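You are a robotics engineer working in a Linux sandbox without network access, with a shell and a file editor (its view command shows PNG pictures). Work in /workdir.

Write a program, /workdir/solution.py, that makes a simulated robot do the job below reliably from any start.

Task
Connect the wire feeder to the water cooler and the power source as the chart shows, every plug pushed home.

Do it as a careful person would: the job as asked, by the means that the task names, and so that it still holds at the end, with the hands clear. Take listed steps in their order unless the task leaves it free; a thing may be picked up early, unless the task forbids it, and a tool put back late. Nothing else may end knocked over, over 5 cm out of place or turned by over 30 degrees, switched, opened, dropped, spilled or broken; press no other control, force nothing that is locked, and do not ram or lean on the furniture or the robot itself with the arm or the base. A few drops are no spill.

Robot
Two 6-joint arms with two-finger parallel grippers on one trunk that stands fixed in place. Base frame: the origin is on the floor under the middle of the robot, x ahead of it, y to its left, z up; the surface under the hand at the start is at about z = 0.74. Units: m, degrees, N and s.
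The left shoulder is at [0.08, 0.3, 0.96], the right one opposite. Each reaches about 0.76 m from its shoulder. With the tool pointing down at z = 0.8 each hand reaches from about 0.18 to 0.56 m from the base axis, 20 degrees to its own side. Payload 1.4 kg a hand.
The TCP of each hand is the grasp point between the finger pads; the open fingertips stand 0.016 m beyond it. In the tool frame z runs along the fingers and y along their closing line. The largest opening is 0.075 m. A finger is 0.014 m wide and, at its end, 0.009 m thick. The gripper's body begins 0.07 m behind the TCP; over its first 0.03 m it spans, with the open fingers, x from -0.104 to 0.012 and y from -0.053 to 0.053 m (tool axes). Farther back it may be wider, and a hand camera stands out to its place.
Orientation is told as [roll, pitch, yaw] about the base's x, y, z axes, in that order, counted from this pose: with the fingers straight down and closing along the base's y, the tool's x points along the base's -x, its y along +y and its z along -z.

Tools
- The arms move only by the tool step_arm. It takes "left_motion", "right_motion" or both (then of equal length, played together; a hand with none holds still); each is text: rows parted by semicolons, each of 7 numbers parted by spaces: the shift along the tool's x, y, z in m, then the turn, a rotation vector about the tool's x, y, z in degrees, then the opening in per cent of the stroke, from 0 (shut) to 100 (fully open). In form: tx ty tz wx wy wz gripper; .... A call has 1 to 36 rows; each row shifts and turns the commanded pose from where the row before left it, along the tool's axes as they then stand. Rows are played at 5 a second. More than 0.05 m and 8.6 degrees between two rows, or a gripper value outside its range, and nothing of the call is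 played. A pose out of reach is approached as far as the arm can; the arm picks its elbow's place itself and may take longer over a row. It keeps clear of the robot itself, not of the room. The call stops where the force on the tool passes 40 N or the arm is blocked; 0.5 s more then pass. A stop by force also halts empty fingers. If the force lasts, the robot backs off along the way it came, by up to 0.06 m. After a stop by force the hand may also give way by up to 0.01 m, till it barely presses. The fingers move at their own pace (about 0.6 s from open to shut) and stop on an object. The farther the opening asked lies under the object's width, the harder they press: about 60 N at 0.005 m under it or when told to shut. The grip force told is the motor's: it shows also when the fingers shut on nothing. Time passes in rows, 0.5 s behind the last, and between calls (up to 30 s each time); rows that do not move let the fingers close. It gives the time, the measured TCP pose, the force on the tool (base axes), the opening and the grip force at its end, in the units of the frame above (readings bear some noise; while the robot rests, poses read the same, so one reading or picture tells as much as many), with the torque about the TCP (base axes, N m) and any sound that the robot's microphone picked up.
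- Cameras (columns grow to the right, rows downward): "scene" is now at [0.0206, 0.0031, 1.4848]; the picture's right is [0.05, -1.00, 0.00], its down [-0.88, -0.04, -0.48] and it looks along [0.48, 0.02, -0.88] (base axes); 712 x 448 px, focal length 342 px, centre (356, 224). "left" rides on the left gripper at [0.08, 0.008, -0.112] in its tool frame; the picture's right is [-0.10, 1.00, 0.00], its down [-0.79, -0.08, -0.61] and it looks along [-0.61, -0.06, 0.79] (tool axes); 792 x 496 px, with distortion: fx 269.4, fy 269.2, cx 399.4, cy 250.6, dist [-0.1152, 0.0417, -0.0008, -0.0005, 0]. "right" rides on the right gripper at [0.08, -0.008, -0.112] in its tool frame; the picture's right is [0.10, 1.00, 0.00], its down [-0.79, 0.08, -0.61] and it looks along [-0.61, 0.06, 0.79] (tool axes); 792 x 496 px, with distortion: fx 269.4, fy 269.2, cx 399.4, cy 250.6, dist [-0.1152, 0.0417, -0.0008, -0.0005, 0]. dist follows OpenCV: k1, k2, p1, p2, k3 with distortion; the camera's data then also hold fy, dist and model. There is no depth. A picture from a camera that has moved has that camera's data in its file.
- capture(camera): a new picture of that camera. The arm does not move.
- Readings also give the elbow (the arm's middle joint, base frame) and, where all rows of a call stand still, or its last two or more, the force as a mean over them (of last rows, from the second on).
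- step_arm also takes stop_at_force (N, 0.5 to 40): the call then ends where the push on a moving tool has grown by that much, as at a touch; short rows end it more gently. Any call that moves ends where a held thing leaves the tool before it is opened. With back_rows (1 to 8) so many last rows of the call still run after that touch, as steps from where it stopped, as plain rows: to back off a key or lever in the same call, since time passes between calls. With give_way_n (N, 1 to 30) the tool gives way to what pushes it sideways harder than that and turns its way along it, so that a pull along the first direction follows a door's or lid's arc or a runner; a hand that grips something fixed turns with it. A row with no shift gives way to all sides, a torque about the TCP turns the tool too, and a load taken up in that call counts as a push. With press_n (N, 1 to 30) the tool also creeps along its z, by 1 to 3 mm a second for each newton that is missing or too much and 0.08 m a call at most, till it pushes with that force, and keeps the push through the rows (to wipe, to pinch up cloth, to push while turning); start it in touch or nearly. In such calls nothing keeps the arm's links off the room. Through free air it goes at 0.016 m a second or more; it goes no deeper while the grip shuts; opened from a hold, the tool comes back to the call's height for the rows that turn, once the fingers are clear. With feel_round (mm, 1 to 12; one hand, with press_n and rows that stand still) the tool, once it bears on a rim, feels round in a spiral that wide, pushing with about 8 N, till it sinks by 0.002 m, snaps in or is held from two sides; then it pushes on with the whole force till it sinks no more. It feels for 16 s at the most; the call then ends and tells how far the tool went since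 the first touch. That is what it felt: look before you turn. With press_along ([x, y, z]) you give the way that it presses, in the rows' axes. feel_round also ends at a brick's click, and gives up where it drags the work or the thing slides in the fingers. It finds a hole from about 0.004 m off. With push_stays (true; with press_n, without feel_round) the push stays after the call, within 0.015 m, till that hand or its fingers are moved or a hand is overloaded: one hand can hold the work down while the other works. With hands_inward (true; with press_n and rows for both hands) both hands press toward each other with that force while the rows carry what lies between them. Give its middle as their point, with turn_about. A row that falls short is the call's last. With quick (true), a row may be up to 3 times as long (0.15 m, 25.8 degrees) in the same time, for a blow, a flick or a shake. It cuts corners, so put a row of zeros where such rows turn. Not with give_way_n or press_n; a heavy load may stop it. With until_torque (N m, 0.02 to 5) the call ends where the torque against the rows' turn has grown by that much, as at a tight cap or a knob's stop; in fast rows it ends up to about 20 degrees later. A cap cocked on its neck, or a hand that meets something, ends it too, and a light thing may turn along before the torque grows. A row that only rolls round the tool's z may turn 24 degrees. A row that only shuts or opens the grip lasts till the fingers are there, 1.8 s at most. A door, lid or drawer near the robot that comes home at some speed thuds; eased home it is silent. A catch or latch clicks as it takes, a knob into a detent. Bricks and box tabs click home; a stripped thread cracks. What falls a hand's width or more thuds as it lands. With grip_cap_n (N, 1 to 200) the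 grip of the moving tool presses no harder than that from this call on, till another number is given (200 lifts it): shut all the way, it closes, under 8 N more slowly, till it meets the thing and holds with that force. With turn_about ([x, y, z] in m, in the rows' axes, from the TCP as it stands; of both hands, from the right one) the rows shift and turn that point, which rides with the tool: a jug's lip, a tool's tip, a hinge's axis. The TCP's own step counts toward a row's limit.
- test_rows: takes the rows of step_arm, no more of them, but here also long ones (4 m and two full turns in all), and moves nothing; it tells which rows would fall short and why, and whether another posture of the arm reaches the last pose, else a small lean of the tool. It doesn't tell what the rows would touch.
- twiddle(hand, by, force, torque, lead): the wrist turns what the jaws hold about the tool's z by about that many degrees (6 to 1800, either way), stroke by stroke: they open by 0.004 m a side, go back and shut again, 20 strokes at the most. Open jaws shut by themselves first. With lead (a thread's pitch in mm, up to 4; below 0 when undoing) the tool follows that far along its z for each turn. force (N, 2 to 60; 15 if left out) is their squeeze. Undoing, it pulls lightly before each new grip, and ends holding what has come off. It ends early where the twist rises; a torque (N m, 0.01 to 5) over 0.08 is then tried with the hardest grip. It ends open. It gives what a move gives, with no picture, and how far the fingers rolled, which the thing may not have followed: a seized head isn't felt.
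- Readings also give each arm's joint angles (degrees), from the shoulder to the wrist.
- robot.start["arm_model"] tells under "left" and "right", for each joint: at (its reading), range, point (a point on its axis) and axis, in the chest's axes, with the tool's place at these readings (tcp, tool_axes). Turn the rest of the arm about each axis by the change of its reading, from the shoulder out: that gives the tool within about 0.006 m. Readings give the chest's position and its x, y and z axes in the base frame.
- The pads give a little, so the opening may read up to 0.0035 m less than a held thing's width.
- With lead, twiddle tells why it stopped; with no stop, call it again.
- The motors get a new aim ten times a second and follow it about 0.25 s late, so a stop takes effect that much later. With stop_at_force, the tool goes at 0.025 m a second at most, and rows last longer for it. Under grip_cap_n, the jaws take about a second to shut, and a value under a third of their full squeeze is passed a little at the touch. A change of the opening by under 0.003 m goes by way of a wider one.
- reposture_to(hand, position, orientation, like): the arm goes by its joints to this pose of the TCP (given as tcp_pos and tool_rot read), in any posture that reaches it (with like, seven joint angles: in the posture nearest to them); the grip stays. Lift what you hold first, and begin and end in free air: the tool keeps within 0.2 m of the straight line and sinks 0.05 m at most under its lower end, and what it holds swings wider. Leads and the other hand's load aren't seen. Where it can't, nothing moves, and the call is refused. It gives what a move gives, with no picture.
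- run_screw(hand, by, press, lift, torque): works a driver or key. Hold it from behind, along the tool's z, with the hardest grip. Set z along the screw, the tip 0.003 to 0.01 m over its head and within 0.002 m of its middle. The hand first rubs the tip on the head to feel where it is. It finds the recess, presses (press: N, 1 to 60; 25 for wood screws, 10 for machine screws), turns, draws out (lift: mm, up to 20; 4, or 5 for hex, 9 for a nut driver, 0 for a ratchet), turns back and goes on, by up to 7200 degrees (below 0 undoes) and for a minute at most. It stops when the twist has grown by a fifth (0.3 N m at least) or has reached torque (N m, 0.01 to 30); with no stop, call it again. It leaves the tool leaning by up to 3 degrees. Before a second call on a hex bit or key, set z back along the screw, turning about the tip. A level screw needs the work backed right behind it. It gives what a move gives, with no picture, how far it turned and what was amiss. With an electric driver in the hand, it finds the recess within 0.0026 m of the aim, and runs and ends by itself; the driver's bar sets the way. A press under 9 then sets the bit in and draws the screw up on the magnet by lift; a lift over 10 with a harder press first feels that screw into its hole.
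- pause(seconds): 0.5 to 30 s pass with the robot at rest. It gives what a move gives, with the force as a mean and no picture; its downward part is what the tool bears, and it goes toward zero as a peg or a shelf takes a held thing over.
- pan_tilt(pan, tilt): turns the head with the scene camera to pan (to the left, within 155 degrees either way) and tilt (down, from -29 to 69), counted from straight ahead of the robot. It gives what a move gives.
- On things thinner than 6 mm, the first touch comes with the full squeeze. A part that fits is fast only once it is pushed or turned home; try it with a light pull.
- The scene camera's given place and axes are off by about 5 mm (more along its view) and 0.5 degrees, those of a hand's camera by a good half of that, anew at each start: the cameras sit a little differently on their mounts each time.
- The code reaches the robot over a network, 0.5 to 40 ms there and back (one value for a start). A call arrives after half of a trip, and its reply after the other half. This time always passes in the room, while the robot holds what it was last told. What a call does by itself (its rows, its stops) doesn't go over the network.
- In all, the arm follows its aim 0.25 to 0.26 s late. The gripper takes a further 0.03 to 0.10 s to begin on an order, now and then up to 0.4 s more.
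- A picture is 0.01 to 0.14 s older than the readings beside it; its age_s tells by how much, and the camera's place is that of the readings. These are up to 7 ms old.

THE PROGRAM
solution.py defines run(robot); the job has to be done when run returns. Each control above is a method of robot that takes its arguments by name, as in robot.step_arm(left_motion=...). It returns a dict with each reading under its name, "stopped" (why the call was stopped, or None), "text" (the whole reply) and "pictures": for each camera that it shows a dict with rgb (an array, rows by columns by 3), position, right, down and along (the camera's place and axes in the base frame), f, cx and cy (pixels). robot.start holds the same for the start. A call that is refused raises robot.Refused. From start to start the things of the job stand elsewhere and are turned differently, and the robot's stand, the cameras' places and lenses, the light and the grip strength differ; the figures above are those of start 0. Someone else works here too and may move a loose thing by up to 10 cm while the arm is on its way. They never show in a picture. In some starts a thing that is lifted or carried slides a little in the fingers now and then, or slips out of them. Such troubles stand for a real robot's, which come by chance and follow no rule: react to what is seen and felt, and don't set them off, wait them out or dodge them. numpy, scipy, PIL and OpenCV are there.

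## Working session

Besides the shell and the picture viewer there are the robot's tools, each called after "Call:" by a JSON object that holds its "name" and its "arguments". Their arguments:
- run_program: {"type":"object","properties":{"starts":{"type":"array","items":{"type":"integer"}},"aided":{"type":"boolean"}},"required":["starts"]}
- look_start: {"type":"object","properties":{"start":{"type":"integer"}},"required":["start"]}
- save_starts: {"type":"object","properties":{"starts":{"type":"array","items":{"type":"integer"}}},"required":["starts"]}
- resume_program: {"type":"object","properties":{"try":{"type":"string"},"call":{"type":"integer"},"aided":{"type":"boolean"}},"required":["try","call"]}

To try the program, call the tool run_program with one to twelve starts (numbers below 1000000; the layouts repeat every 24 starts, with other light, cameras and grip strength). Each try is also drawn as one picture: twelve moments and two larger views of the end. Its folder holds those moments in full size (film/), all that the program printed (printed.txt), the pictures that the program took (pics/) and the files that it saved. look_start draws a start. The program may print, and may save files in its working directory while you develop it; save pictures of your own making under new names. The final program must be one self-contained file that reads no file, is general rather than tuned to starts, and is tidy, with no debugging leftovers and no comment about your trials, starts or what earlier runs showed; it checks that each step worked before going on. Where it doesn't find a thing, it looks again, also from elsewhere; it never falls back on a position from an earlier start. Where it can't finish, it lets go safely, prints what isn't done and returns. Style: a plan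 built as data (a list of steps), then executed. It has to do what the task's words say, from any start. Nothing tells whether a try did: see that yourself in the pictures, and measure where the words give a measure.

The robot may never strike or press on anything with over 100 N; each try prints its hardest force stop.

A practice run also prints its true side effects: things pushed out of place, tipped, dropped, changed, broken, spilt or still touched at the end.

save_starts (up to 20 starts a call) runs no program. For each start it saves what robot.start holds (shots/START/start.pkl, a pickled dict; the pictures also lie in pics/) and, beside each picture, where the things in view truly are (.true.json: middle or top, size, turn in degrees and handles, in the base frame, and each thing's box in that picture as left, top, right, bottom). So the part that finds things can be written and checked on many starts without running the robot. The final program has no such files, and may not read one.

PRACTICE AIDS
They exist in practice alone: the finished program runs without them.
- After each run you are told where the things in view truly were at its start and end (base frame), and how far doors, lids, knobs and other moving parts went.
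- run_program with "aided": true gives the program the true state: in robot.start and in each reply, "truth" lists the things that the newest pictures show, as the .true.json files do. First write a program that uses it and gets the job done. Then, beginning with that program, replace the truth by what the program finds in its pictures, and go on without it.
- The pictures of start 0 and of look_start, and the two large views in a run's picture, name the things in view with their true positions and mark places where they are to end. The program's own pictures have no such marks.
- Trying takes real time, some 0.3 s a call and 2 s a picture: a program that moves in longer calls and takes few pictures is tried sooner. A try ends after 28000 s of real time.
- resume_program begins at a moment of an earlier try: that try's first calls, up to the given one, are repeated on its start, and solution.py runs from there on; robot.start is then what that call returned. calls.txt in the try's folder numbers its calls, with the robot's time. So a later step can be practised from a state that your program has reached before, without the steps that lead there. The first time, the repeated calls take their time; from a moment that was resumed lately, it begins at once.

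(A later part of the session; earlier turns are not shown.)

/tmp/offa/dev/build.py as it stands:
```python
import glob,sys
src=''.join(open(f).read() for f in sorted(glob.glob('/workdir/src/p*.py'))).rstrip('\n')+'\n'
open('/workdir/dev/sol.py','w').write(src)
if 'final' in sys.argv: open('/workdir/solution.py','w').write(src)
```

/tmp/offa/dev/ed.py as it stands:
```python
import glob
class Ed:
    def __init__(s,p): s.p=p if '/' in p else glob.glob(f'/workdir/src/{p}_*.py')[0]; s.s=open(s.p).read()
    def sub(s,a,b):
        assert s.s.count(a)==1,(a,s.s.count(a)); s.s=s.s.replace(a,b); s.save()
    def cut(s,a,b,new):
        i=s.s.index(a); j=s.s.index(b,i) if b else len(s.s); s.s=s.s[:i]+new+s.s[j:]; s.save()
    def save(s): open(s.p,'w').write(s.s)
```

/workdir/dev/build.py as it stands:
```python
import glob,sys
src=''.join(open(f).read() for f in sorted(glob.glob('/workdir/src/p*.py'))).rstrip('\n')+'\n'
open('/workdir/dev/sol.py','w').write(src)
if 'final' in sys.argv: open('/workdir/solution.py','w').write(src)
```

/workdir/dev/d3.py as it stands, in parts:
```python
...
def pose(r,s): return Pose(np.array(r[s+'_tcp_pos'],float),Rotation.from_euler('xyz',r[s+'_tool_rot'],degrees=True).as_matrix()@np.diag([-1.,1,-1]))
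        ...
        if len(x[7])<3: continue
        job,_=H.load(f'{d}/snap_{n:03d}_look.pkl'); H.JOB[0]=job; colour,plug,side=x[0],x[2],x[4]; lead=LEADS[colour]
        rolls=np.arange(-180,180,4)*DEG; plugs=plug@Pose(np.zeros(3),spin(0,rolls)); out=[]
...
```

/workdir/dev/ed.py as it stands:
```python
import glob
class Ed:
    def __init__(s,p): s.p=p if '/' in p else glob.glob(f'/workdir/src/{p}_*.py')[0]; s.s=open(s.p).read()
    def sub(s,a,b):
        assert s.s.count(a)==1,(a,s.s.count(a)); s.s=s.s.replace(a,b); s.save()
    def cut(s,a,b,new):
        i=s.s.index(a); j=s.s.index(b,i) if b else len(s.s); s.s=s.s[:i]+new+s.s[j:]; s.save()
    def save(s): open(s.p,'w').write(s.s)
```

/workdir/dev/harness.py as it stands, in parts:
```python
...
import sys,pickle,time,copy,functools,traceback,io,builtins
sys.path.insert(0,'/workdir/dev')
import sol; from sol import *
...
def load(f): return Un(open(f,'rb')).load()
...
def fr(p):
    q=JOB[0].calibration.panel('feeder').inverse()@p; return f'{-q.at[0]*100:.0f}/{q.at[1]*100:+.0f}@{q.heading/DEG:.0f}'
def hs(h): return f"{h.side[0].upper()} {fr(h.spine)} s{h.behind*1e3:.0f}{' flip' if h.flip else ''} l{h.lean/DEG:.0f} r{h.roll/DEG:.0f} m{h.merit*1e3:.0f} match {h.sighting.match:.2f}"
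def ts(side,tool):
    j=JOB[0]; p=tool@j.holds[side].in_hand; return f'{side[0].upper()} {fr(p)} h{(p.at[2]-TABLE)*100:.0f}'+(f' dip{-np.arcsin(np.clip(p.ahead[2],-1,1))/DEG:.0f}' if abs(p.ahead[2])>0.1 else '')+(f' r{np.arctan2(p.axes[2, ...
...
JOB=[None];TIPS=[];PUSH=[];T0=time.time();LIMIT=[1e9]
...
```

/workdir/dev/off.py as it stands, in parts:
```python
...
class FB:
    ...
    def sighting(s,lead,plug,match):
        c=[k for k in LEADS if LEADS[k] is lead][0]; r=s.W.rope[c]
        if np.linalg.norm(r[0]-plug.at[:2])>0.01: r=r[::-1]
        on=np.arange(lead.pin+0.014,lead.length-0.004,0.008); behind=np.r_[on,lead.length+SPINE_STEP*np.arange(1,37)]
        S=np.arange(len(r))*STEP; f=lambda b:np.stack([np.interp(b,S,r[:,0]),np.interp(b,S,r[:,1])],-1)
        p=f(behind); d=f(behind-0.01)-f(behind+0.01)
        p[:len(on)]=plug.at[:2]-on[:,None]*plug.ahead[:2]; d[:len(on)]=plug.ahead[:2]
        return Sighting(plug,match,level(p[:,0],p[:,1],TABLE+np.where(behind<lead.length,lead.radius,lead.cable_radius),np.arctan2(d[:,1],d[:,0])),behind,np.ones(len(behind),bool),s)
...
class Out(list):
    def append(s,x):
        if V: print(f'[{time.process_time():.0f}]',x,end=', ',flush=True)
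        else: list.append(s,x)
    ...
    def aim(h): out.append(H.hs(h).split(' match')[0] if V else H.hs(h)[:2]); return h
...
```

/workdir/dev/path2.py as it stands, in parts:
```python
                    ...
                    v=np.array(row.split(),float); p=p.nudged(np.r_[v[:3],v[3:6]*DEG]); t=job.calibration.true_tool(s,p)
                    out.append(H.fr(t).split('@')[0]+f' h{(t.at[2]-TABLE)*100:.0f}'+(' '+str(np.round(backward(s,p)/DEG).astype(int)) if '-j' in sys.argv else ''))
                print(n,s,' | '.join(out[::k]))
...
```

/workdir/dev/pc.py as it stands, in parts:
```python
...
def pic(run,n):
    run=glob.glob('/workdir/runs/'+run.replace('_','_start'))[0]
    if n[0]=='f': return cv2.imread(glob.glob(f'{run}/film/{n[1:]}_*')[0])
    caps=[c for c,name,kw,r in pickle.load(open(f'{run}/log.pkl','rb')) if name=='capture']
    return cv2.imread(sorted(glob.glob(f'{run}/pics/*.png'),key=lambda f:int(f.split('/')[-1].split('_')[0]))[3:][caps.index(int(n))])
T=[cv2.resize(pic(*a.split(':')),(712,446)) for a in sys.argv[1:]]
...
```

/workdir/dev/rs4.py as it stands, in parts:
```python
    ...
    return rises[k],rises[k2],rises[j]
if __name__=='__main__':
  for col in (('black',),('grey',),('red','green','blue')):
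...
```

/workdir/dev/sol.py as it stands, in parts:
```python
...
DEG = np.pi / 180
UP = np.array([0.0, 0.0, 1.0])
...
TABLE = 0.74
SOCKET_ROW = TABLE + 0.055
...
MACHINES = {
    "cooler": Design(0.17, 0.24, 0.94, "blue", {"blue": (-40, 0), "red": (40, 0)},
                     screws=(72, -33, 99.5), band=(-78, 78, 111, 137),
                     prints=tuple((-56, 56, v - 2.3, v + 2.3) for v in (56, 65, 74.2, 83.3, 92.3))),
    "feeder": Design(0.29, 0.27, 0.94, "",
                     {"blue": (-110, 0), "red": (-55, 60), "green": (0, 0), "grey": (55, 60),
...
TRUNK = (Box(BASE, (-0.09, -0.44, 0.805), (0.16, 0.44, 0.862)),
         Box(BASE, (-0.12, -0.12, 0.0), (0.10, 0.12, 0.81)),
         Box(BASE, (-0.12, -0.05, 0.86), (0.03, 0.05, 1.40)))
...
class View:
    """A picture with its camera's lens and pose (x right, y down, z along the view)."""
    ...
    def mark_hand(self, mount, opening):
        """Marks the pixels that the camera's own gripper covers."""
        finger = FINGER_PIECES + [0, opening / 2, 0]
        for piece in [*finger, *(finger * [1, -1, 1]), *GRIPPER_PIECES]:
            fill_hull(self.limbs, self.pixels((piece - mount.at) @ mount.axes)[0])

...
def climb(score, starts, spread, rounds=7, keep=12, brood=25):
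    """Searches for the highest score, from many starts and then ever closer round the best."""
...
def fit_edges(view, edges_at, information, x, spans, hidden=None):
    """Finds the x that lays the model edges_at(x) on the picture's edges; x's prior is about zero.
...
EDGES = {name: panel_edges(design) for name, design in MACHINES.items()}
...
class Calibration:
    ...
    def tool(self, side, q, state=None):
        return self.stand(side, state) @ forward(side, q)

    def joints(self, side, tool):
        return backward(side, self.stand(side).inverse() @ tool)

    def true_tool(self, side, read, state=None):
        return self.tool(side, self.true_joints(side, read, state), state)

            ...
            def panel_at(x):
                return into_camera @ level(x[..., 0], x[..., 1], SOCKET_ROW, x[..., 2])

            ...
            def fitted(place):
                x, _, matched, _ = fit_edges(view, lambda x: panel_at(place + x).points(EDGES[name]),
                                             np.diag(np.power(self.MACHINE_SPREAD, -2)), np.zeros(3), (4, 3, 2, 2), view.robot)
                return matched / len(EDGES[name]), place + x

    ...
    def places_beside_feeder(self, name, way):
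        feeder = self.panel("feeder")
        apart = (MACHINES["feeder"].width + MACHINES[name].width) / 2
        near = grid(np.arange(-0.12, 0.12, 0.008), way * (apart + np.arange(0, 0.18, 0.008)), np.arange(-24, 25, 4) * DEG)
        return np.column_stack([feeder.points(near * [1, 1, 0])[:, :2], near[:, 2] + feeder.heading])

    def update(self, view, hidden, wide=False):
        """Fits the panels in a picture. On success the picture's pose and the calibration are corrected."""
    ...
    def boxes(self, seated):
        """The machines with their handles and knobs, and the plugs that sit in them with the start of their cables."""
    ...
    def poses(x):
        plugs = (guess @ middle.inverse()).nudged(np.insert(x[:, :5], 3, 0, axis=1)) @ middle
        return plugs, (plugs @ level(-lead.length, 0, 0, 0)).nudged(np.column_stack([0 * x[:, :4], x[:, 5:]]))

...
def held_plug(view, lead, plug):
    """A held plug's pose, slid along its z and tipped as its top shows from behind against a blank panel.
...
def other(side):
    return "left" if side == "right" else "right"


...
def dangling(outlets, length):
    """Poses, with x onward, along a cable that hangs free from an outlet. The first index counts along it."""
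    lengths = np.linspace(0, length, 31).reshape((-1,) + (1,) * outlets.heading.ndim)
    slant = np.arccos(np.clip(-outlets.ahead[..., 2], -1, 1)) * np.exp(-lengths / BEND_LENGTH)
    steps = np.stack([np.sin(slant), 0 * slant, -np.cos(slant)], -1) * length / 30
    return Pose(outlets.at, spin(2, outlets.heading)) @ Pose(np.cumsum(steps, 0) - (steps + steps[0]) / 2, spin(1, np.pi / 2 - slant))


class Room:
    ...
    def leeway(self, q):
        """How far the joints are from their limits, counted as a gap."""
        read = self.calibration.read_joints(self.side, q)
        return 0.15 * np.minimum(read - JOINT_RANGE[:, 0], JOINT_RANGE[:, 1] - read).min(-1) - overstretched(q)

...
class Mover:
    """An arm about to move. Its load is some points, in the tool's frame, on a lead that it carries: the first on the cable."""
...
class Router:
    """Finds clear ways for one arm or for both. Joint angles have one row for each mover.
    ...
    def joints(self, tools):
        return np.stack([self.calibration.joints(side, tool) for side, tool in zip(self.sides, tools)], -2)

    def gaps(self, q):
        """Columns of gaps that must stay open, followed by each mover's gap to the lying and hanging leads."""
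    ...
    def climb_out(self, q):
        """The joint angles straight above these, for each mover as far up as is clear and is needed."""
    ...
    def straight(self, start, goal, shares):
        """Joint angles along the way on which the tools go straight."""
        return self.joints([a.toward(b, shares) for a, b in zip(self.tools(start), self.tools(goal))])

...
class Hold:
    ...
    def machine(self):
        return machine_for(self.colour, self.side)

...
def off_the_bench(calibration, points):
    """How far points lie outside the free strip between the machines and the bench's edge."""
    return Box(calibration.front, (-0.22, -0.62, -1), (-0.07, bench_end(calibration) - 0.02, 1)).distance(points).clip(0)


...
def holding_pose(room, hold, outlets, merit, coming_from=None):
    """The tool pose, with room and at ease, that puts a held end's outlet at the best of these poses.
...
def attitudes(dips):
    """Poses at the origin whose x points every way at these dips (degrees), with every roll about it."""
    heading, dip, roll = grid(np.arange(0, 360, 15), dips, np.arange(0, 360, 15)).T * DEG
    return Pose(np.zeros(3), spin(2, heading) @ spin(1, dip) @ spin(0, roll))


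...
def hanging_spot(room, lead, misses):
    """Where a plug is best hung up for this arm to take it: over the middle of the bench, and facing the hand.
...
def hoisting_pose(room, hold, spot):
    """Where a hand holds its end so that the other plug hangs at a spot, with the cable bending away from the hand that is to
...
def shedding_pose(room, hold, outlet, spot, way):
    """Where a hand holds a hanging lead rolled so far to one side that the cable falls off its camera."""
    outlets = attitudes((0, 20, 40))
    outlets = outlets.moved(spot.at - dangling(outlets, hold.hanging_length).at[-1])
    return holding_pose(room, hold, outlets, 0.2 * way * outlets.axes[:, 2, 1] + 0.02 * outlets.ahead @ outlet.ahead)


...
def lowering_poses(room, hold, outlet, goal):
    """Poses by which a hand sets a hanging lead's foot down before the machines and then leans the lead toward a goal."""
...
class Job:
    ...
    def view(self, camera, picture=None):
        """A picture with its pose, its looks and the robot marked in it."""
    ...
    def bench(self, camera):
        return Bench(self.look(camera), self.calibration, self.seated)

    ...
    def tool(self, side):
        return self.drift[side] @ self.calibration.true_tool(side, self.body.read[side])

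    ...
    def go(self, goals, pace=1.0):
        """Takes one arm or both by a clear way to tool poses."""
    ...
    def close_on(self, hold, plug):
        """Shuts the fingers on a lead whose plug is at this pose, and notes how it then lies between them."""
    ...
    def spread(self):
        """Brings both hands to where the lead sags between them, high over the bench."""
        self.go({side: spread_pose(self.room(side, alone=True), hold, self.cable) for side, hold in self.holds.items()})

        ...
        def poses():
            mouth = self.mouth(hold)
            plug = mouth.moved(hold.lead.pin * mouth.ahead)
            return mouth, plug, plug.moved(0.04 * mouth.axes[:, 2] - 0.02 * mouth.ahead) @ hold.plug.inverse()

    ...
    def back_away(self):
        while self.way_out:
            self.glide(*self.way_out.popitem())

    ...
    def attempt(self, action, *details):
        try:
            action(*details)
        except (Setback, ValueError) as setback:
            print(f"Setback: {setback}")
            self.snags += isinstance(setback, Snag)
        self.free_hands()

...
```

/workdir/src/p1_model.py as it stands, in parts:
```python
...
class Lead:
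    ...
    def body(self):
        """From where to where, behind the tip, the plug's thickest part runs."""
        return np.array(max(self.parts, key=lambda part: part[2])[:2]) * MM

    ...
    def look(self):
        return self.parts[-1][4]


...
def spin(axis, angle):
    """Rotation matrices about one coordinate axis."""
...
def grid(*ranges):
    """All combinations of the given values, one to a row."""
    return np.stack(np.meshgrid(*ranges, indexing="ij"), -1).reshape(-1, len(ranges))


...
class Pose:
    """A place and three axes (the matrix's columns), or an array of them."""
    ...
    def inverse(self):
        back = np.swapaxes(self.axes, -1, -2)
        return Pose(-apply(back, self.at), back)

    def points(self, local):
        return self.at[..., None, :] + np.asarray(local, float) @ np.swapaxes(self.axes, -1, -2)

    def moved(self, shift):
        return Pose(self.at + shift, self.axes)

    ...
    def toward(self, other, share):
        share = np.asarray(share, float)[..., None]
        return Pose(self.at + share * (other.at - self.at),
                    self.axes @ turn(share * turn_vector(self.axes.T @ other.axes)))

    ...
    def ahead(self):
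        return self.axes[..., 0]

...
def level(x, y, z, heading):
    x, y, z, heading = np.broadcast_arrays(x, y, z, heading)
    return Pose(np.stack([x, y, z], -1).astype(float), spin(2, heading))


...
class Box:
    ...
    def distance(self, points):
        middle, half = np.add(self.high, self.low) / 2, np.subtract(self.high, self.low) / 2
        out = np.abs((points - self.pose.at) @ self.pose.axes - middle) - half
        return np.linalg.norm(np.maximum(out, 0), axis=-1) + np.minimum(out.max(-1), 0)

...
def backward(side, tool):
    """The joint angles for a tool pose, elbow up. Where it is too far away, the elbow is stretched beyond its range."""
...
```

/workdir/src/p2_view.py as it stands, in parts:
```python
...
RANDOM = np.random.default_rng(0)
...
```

```bash
cd /workdir; python3 - <<'E'
import sys; sys.path.insert(0,'dev')
from ed import Ed
e=Ed('p6')
e.cut('def leaving_pose(','def lowering_poses(','''def by_trunk(hold):
    """Whether the rest of a lead lay so near the trunk, when it was picked up, that its far plug could catch under it."""
    rest = hold.sighting.spine.at[hold.sighting.behind > hold.behind]
    return rest[len(rest) // 2:, 0].min() < TRUNK[0].high[0] + 0.055


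def by_machines(calibration, hold):
    """Whether a lead lay so near a machine's foot, when it was picked up, that it could hook under the machine."""
    return min(box.distance(hold.sighting.course).min() for box in calibration.boxes(())) < 0.012


def drawing_pose(room, hold, coming_from):
    """Where a hand drags its end low over the bench, onward and into the open, so that the rest of the lead follows it there."""
    front = room.calibration.front
    start = front.inverse() @ hold.spine
    way = np.copysign(1, start.ahead[1])
    back, onward, swing, roll = grid(np.arange(0.06, 0.21, 0.02), np.arange(-0.09, 0.34, 0.03), np.arange(-50, 51, 10) * DEG,
                                     np.arange(-40, 41, 20) * DEG).T
    spines = front @ level(-back, start.at[1] + way * onward, TABLE + 0.06 - SOCKET_ROW, way * np.pi / 2 + swing)
    spines = spines @ Pose(np.zeros(3), spin(0, roll))
    merit = (0.15 * onward - 0.4 * np.abs(back - (0.1 if by_trunk(hold) else 0.16)) - 0.015 * (np.abs(swing) + np.abs(roll))
             - off_the_bench(room.calibration, spines.points([(min(hold.behind, 0.2), 0, 0)])[:, 0]))
    return holding_pose(room, hold, hold.outlet(spines), merit, coming_from)


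def lifting_pose(room, hold, outlet, foot, leeway, coming_from):
    """Where a hand holds a lead that it has just lifted off the bench. Its foot hangs at a place, or is shifted by some of a leeway."""
    outlets = attitudes((0, 20, 40, 60, 75))
    share = RANDOM.uniform(size=len(outlets.at))
    outlets = outlets.moved(foot + share[:, None] * leeway - dangling(outlets, hold.hanging_length).at[-1])
    return holding_pose(room, hold, outlets, 0.01 * outlets.ahead @ outlet.ahead - 0.1 * share * np.linalg.norm(leeway), coming_from)


def rising_pose(room, hold, outlet, coming_from):
    """Where a hand first hoists a lead that it has drawn out: right there, so that the far plug comes after it and away from the trunk."""
    front = room.calibration.front
    held = front.inverse() @ outlet
    way = np.copysign(1, held.ahead[1])
    foot = front.points([(-0.11, held.at[1] + 0.1 * way, TABLE + 0.06 - SOCKET_ROW)])[0]
    return lifting_pose(room, hold, outlet, foot, 0.25 * way * front.axes[:, 1], coming_from)


def leaving_pose(room, hold, outlet, spot, coming_from):
    """Where a hand first hoists a lead, if loops lie over it on its way to the spot: short of them. Else None."""
    front = room.calibration.front
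    held, wanted = (front.inverse() @ outlet).at[1], (front.inverse() @ spot).at[1]
    way = np.sign(held - wanted)
    loops = way * front.inverse().points(room.loops[1:])[:, 1]
    between = loops[(loops > way * wanted) & (loops < way * held)]
    if len(between) == 0:
        return None
    toward_hand = way * front.axes[:, 1]
    foot = spot.at - 0.05 * UP + (between.max() - way * wanted + 0.07) * toward_hand
    return lifting_pose(room, hold, outlet, foot, 0.15 * toward_hand, coming_from)


''')
e.sub('def hoisting_pose(room, hold, spot):','def hoisting_pose(room, hold, spot, coming_from=None):')
e.sub('''outlets.axes[:, 2, 2].clip(max=0.6)
    return holding_pose(room, hold, outlets, merit)''','''outlets.axes[:, 2, 2].clip(max=0.6)
    return holding_pose(room, hold, outlets, merit, coming_from)''')
e=Ed('p7')
e.cut('    def hoist(self, hold):','    def spread(self):','''    def lift_off(self, hold, spot):
        """Begins to hoist a lead that lies on the bench. Where it could catch, or has caught, it is first drawn into the open."""
        side, room = hold.side, self.room(hold.side)
        could_catch = self.snags or by_trunk(hold)
        if could_catch or by_machines(self.calibration, hold):
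            self.go({side: drawing_pose(room, hold, self.joints(side))}, pace=0.5)
        if could_catch:
            self.go({side: rising_pose(room, hold, self.outlet(side), self.joints(side))}, pace=0.5)
        elif tool := leaving_pose(room, hold, self.outlet(side), spot, self.joints(side)):
            self.go({side: tool}, pace=0.5)

    def hoist(self, hold):
        """Lifts a lead by its held end till it hangs free. What lies on it slides off, and so does the cable if it lies on the hand."""
        side, room, outlet = hold.side, self.room(hold.side), self.outlet(hold.side)
        spot = hanging_spot(self.room(other(side), alone=True), hold.lead, self.misses)
        self.misses += 1
        if hold.ready:
            way = np.copysign(1, outlet.axes[2, 1]) * (-1) ** self.misses
            self.go({side: shedding_pose(room, hold, outlet, spot, way)}, pace=0.5)
        elif hold.sighting and outlet.at[2] < TABLE + hold.cable:
            self.lift_off(hold, spot)
        coming_from = self.joints(side) if self.misses % 2 == 0 and not hold.ready else None
        self.go({side: hoisting_pose(room, hold, spot, coming_from)}, pace=0.5)

''')
e.sub('''        self.close_on(hold, hold.spine @ level(hold.behind, 0, 0, 0))
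        self.back_away()''','''        self.close_on(hold, hold.spine @ level(hold.behind, 0, 0, 0))
        if by_machines(self.calibration, hold):
            self.way_out[side] = self.tool(side).toward(self.way_out[side], 0.4)
        self.back_away()''')
E
python3 dev/build.py; cat runs/039_start68/pics/000_left.json | tr -d ' \n' | cut -c1-600; echo; grep -n -A22 '^class View' src/p2_view.py; grep -l "json" dev/*.py | head; cd dev; (python3 off.py -v 0 18 > o1.txt 2>&1 &) ; (python3 off.py -v 22 19 > o2.txt 2>&1 &)
```

```text
{"position":[0.2278,0.3087,0.9971],"right":[0.0997,0.995,0.0056],"down":[0.7852,-0.0821,0.6137],"along":[0.6111,-0.0568,-0.7895],"f":269.4,"cx":399.4,"cy":250.6,"fy":269.2,"dist":[-0.1152,0.0417,-0.0008,-0.0005,0],"model":"radial","age_s":0.03}

35:class View:
36-    """A picture with its camera's lens and pose (x right, y down, z along the view)."""
37-
38-    def __init__(self, camera, picture):
39-        self.camera = camera
40-        self.rgb = np.asarray(picture["rgb"], np.float32)
41-        self.size = np.array(self.rgb.shape[1::-1])
42-        self.focal = np.array([picture["f"], picture.get("fy", picture["f"])])
43-        self.centre = np.array([picture["cx"], picture["cy"]]) - 0.5
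44-        self.lens = np.array(picture.get("dist", np.zeros(5)), float)
45-        axes = np.array([picture["right"], picture["down"], picture["along"]], float).T
46-        self.read = self.pose = Pose(np.array(picture["position"], float), Rotation.from_matrix(axes).as_matrix())
47-        self.shade = cv2.GaussianBlur(np.log(self.rgb.min(2) + 25), (0, 0), 0.7)
48-        self.robot = self.limbs = np.zeros(self.rgb.shape[:2], np.uint8)
49-        self.looks = {}
50-
51-    def pixels(self, local):
52-        """Where points given in the camera's frame fall, and whether that is inside the picture."""
53-        flat = local[..., :2] / np.maximum(local[..., 2:], 0.005)
54-        r2 = np.minimum((flat ** 2).sum(-1, keepdims=True), 5)
55-        k1, k2, p1, p2 = self.lens[:4]
56-        skew = np.array([p2, p1])
57-        bent = flat * (1 + k1 * r2 + k2 * r2 ** 2 + 2 * (flat @ skew)[..., None]) + skew * r2
dev/c1.py
dev/cam.py
dev/d1.py
dev/e1.py
dev/fv.py
dev/l0.py
```

```bash
cd /workdir; python3 - <<'E'
import sys; sys.path.insert(0,'dev')
from ed import Ed
e=Ed('p3')
e.cut('    def find_machines(self, view):','    def places_beside_feeder(','''    def fitted(self, view, name, guess, spans):
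        """Fits a machine's place to a picture. Returns how many of its edge points match, how many are in view, and the place."""
        def edges_at(x):
            return (view.pose.inverse() @ panel_at(guess + x)).points(EDGES[name])

        x, _, matched, visible = fit_edges(view, edges_at, np.diag(np.power(self.MACHINE_SPREAD, -2)), np.zeros(3), spans, view.robot)
        return matched, visible, guess + x

    def put_machine(self, name, place):
        slot = self.SLOTS[name]
        self.state[slot] = place
        self.covariance[slot], self.covariance[:, slot] = 0, 0
        self.covariance[slot, slot] = np.diag(np.square(self.MACHINE_SPREAD))

    def find_machines(self, view):
        """Looks anew, in the head camera's picture, for each machine that is not where it is thought to be."""
        evidence = view.evidence(view.robot, 0.2)
        spans = (4, 3, 2, 2)
        for name, way in (("feeder", 0), ("cooler", 1), ("power", -1)):
            def score(places):
                return machine_match(view, name, evidence, view.pose.inverse() @ panel_at(places))

            matched = self.fitted(view, name, self.state[self.SLOTS[name]], spans)[0]
            if matched < 0.6 * len(EDGES[name]):
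                starts = self.places_beside_feeder(name, way) if way else grid(
                    np.arange(0.2, 0.75, 0.012), np.arange(-0.55, 0.55, 0.015), np.arange(-60, 61, 8) * DEG)
                best = starts[np.argsort(-score(starts))[:60]]
                guesses = [climb(score, some, [0.008, 0.008, 3 * DEG])[0] for some in (best, *best[::12])]
                better, _, place = max((self.fitted(view, name, guess, spans) for guess in guesses), key=lambda fit: fit[0])
                if better > 1.2 * matched:
                    self.put_machine(name, place)

    def follow(self, view, name):
        """Notes where a machine has got to if a picture shows that it has been nudged. Returns whether it has."""
        last = self.state[self.SLOTS[name]].copy()
        matched, visible, _ = self.fitted(view, name, last, (2,))
        if visible < 50 or matched > 0.55 * visible:
            return False
        nudges = grid((-0.01, 0, 0.01), (-0.01, 0, 0.01), np.array([-5, 0, 5]) * DEG)
        better, _, place = max((self.fitted(view, name, last + nudge, (8, 6, 4, 3, 2)) for nudge in nudges), key=lambda fit: fit[0])
        nudged = better > max(1.5 * matched, 0.55 * visible)
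        if nudged:
            self.put_machine(name, place)
        return nudged

''')
e.sub('''        x, y, heading = (self.state if state is None else state)[self.SLOTS[name]]
        return level(x, y, SOCKET_ROW, heading)''','''        return panel_at((self.state if state is None else state)[self.SLOTS[name]])''')
e.sub('''def machine_match(''','''def panel_at(places):
    """The frames of panels at places given as (x, y, heading)."""
    return level(places[..., 0], places[..., 1], SOCKET_ROW, places[..., 2])


def machine_match(''')
E
python3 dev/build.py; cd dev; cat > fo.py <<'E'
import sys,glob,pickle,json,time; sys.path.insert(0,'/workdir/dev')
import harness as H; from sol import *
def picture(d,n,_c={}):
    if d not in _c: _c[d]=([c for c,name,kw,r in pickle.load(open(d+'/log.pkl','rb')) if name=='capture'],sorted(glob.glob(d+'/pics/*.png'),key=lambda f:int(f.split('/')[-1].split('_')[0]))[3:])
    f=_c[d][1][_c[d][0].index(n)]; p=json.load(open(f[:-3]+'json')); p['rgb']=cv2.imread(f)[...,::-1]; return p
if __name__=='__main__':
  for run in sys.argv[1:]:
    d='/workdir/runs/'+run; print(run)
    for f in sorted(glob.glob(d+'/rise_*')):
        n=int(f[-7:-4]); job,(cam,pose)=H.load(f'{d}/snap_{n:03d}_look.pkl'); C=job.calibration
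        v=View(cam,picture(d,n)); v.pose=pose; v.mark_hand(C.mount[cam],job.body.opening[cam]); out=[]
        for name in MACHINES:
            last=C.state[C.SLOTS[name]].copy(); m,vis,pl=C.fitted(v,name,last,(2,))
            if vis<50: continue
            t=time.time(); r=C.follow(v,name)
            out.append(f'{name[0]}{m}/{vis}'+(f' MOVED {np.round((C.state[C.SLOTS[name]]-last)*[1e3,1e3,57.3],1)} {C.fitted(v,name,C.state[C.SLOTS[name]],(2,))[0]} {time.time()-t:.1f}s' if r else ''))
        print(' ',n,cam[0],job.holds[cam].machine[0],*out,end=' |')
    print()
E
python3 fo.py 039_start68 039_start67 039_start72 039_start71; cat o1.txt o2.txt | cut -c1-900
```

```text
039_start68
  63 l f c77/109 f88/138 p155/190 |  91 r p f54/95 p85/130 |  167 l f c227/290 f85/118 p89/148 |  192 r p f45/87 p70/106 |  274 l f c161/211 f96/161 p100/182 |  304 r p f34/66 p103/168 |  416 r f c91/280 f84/127 p35/84 |  441 l c c15/103 MOVED [ -2.9 -18.3   5.1] 80 0.6s f99/141 |  472 l c c21/110 MOVED [ -1.6 -18.3   4.7] 75 0.6s f107/151 |  561 r f c97/284 MOVED [  1.2 -15.8   5.3] 192 0.4s f78/127 p47/84 |  587 l c c22/107 MOVED [ -0.1 -18.2   5.5] 85 0.4s f95/146 |
039_start67
  73 l f f96/136 p164/189 |  101 r p f117/166 p99/123 |  178 l f c189/220 f84/104 p92/139 |  204 r p f109/141 p81/106 |  283 l f c99/132 f100/163 p131/173 |  314 r p f88/123 p114/156 |  442 r f c246/298 f73/116 |  467 l c c80/105 f106/160 |  554 r f c243/297 f100/161 p64/105 |  581 l c c82/109 f108/164 |
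039_start72
  113 l f c112/139 f91/110 p76/99 |  138 r p f60/98 p82/106 |  221 l f c39/77 f112/161 p96/131 |  248 r p f46/88 p107/155 |  287 r p f51/86 p108/164 |  331 l f c35/65 f128/161 p95/127 |  360 r p f56/89 p81/158 |  400 r p f47/86 p93/144 |  464 l f c34/62 f122/162 p95/126 |  493 r p f51/90 p98/155 |  545 r p f49/89 p107/161 |  577 l f c40/64 f123/162 p100/126 |  606 r p f47/89 p94/156 |
039_start71
  67 l f f80/120 p91/210 |  98 r p f69/113 p79/120 |  172 l f c150/205 f82/111 p101/175 |  199 r p f85/116 p78/109 |  275 l f c87/129 f90/166 p153/210 |  302 r p f58/84 p101/157 |  405 r f c234/294 f74/125 p40/85 |  433 l c c79/116 f89/147 |  510 r f c236/308 f100/158 p72/126 |  536 l c c78/112 f84/144 |
[4] 
  black, Traceback (most recent call last):
  File "/workdir/dev/off.py", line 111, in <module>
    if n[0]!='-': run(int(n))
                  ~~~^^^^^^^^
  File "/workdir/dev/off.py", line 108, in run
    getattr(job,a)(*d)
    ~~~~~~~~~~~~~~^^^^
  File "/workdir/dev/sol.py", line 2428, in connect
    self.attempt(self.next_move, colour)
    ~~~~~~~~~~~~^^^^^^^^^^^^^^^^^^^^^^^^
  File "/workdir/dev/sol.py", line 2355, in attempt
    action(*details)
    ~~~~~~^^^^^^^^^^
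  File "/workdir/dev/sol.py", line 2369, in next_move
    self.pick_up(colour)
    ~~~~~~~~~~~~^^^^^^^^
  File "/workdir/dev/sol.py", line 2147, in pick_up
    self.rake(LEADS[colour], ends)
    ~~~~~~~~~^^^^^^^^^^^^^^^^^^^^^
  File "/workdir/dev/sol.py", line 2136, in rake
    spine, shown = self.bench(side).cable_near(lead, spine)
                   ^^^^^^^^^^^^^^^^^^^^^^^^^^^
AttributeError: 'FB' object has no attribute 'cable_near'
[4] 
  black, [8] R 6/-9@-49 s118 flip l-20 r0 m3, [8] hois, [15] >R 14/-42@-78 h6 #0, [15] !!Setback: there is no clear way, [15] hois, [22] >R 14/-42@-78 h6 #0, [22] !!Setback: there is no clear way, [22] hois, [25] >R 14/-42@-78 h6 #15, [26] >R 7/-38@-55 h49 r90 #13, [26] >R 11/-11@-25 h57 r75 #7, [26] take, [26] let_, [27] >R 17/-21@-55 h42 r60 L 18/+11@50 h42 r-45 #15, [29] >L 16/-17@-25 h68 dip-60 R 22/-18@-100 h28 dip60 #14, [29] take, [31] >L 18/+13@50 h42 r-45 R 15/-24@-40 h42 r45 #15, [31] >L 9/-6@0 h6 R 20/-47@-88 h7 #10, [31] IN, [31] >R 9/-30@1 h6 r35 #14, [32] IN, [32] 
  green, [34] R 10/-42@-88 s28 l0 r0 m13, [34] hois, [36] >R 20/-52@-100 h61 dip-60 r75 #14, [36] >R 20/+1@-85 h67 dip-75 #18, [36] take, [37] let_, [37] >R 15/-25@-55 h42 dip-20 r45 L 19/+11@50 h42 r-45 #16, [40] >L 12/-17@5 h63 dip-50 r-30 R 17/-23@-70 h21 dip45 r15 #10, [40] take, [41] >L 19/+11@50 h42 r-45 R 16/-23@-40 h42 r45 #14, [41] >L 8/+4@0 h6 R 16/-33@-58 h7 #10, [41] IN, [43] >R 8/-26@1 h6 #11, [43] IN, [43] 
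  grey, [45] L 14/+9@73 s28 flip l0 r0 m13, [45] hois, 
```

```bash
cd /workdir; pkill -f off.py; python3 - <<'E'
import sys; sys.path.insert(0,'dev')
from ed import Ed
e=Ed('p7')
e.sub('''    def look(self, camera, picture=None, wide=False):
        """A picture that has also been used to correct the calibration."""''','''    def look(self, camera, picture=None, wide=False, machine=None):
        """A picture that has also been used to correct the calibration, and to see whether a machine has been nudged."""''')
e.sub('''            view.anchored = self.calibration.update(view, view.robot, wide=True)
''','''            view.anchored = self.calibration.update(view, view.robot, wide=True)
        if machine and self.calibration.follow(view, machine):
            view.anchored = self.calibration.update(view, view.robot)
''')
e.sub("held_plug(self.look(side), hold.lead,","held_plug(self.look(side, machine=hold.machine), hold.lead,")
e.sub('''        self.look(side)
        mouth, plug, self.way_out[side] = poses()''','''        self.look(side, machine=hold.machine)
        mouth, plug, self.way_out[side] = poses()''')
E
python3 dev/build.py; cd dev; cat > dr.py <<'E'
import sys,glob,pickle,time; sys.path.insert(0,'/workdir/dev')
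import harness as H, sol; from sol import *
def test(run,n):
    d='/workdir/runs/'+run; f=sorted(glob.glob(f'{d}/snap_{n:03d}_step.pkl'))[0]; job,_=H.load(f); H.JOB[0]=job
    h=list(job.holds.values())[0]; B=job.body; side=h.side
    print(run,n,H.hs(h),'trunk',by_trunk(h),'mach',by_machines(job.calibration,h))
    def play(paths,**k):
        out=[]
        for p in paths[side]: t=job.calibration.true_tool(side,p); out.append(H.fr(t).split('@')[0]+f' h{(t.at[2]-TABLE)*100:.0f}')
        B.read[side]=B.aim[side]=p; print('      ',' | '.join(out[::2]),np.round(backward(side,p)/DEG).astype(int))
    B.play=play; go=job.go
    def go2(goals,**k):
        t=time.process_time(); print('   >',H.ts(side,goals[side]))
        if '-g' in sys.argv:
            R=Router([Mover(job.room(side),0.03,h.load)],[],0.3); a=R.climb_out(job.joints(side)[None]); b=R.climb_out(job.calibration.joints(side,goals[side])[None])
            print(np.round(R.gaps(R.straight(a,b,np.linspace(0,1,9)))*1e3).T)
        go(goals); 
    job.go=go2
    try: job.hoist(h)
    except Setback as e: print(e)
for a in sys.argv[1:]:
    if a[0]!='-': r,n=a.split(':'); test(r.replace('_','_start'),int(n))
E
python3 dr.py 039_70:23 039_70:35 039_72:31 039_66:469 039_67:358 039_68:355
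```

```text
039_start70 23 R 8/-5@-61 s166 flip l0 r0 m3 match 0.48 trunk True mach True
   > R 14/-38@-88 h6
       9/-10 h7 | 10/-18 h7 | 12/-26 h7 | 13/-34 h7 [ -5   5 141  31  91  83]
   > R 14/-36@-85 h46 dip-20 r60
       14/-38 h11 | 14/-37 h19 | 14/-37 h27 | 15/-36 h35 | 15/-36 h43 [-46 -39 102  68  44  77]
   > R 15/-8@-55 h54 dip-20 r75
       15/-32 h48 | 16/-24 h50 | 16/-16 h53 | 16/-9 h55 [-75 -14  86  36  42  94]
039_start70 35 R 7/-19@-55 s118 flip l-20 r0 m7 match 0.54 trunk True mach True
   > R 13/-50@-88 h6
       7/-23 h8 | 8/-29 h9 | 12/-35 h8 | 14/-42 h8 | 15/-48 h8 | 13/-50 h7 [ 11   9 144  21  71  99]
   > R 14/-47@-85 h49 r60
       13/-49 h11 | 14/-49 h20 | 14/-48 h28 | 14/-48 h37 | 15/-47 h45 [ 10 -40  96  59  79  96]
   > R 11/-1@-10 h59 dip-20 r120
       14/-44 h50 | 14/-37 h52 | 13/-31 h53 | 13/-25 h54 | 12/-18 h56 | 11/-12 h57 | 11/-5 h58 [-50  -6 117 -60 102  94]
039_start72 31 L 28/+24@90 s34 l0 r15 m9 match 0.78 trunk True mach False
   > L 15/+42@89 h6
       24/+27 h8 | 21/+33 h7 | 17/+39 h7 [-37  27 113  40  93  53]
   > L 14/+27@44 h63 dip-75 r-60
       15/+41 h10 | 15/+39 h17 | 15/+37 h24 | 15/+35 h31 | 15/+34 h38 | 14/+32 h45 | 14/+30 h52 | 14/+28 h60 [-22 -11  49  61  55   6]
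   > L 21/-9@89 h70 dip-60 r-165
       15/+23 h64 | 16/+15 h65 | 18/+7 h67 | 19/-1 h68 | 21/-9 h70 [ 44  -7  78 -13  68  23]
039_start66 469 L -3/+45@74 s28 l0 r-15 m9 match 0.48 trunk False mach True
   > L 16/+45@90 h6
       4/+44 h7 | 12/+44 h7 [-26  19 125  36  88  64]
   > L 13/+26@60 h53 r-60
       16/+43 h11 | 15/+40 h18 | 15/+37 h26 | 14/+34 h34 | 14/+31 h42 | 13/+28 h50 [ -3 -14  71  66  60  72]
   > L 24/+0@135 h67 dip-75
       14/+25 h54 | 15/+21 h56 | 17/+18 h58 | 18/+15 h59 | 20/+11 h61 | 21/+8 h63 | 22/+4 h65 | 24/+1 h66 [ 61 -13  74  13  89  -4]
039_start67 358 L -3/+48@77 s28 l20 r-15 m5 match 0.56 trunk False mach True
   > L 19/+48@89 h6
       3/+47 h7 | 11/+48 h7 | 19/+48 h7 [-46  25 114  24 104  44]
   > L 10/+20@44 h53 r-75
       18/+46 h10 | 17/+42 h18 | 16/+37 h25 | 14/+33 h32 | 13/+29 h39 | 12/+24 h46 | 10/+20 h53 [-24 -17  88  37  44  71]
   > L 19/-16@14 h67 dip-75 r-105
       11/+17 h54 | 12/+12 h56 | 14/+7 h58 | 15/+1 h60 | 16/-4 h62 | 18/-10 h64 | 19/-15 h66 [ 37   3  73 -21  48  41]
039_start68 355 L -1/+46@85 s36 flip l0 r0 m12 match 0.63 trunk False mach True
   > L 17/+46@91 h6
       -0/+46 h7 | 6/+46 h7 | 11/+45 h7 | 17/+46 h7 [-11  13 132  33  89 -96]
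   > L 13/+25@75 h53 r-60
       16/+44 h11 | 16/+40 h18 | 15/+37 h26 | 15/+34 h34 | 14/+30 h42 | 14/+27 h50 [ 38 -16  73  64 108 -73]
   > L 5/+3@45 h58 r-75
       12/+22 h54 | 10/+14 h56 | 7/+7 h58 [ 46  10  53  41  90 -85]
```

```bash
cd /workdir; cat > solution.py <<'E'
import sys; sys.path.insert(0,'/workdir/dev')
import harness, sol
def run(robot):
    near=any(t['name']=='black plug' and t['centre'][0]<0.2 for t in robot.start['truth'] if 'centre' in t) or not any(t['name']=='black plug' for t in robot.start['truth'])
    colour='black' if near or sum(t['name']=='black plug' for t in robot.start['truth'])<2 else 'blue'
    def trial(job):
        for _ in range(6):
            if len(job.holds)<2: job.attempt(job.next_move,colour)
        print(colour,len(job.holds))
    sol.Job.trial=trial
    sol.make_plan=lambda:[('get_bearings',),('trial',)]
    harness.judge=lambda job:''
    harness.run(robot,1,600)
E
```

```text
(no output)
```

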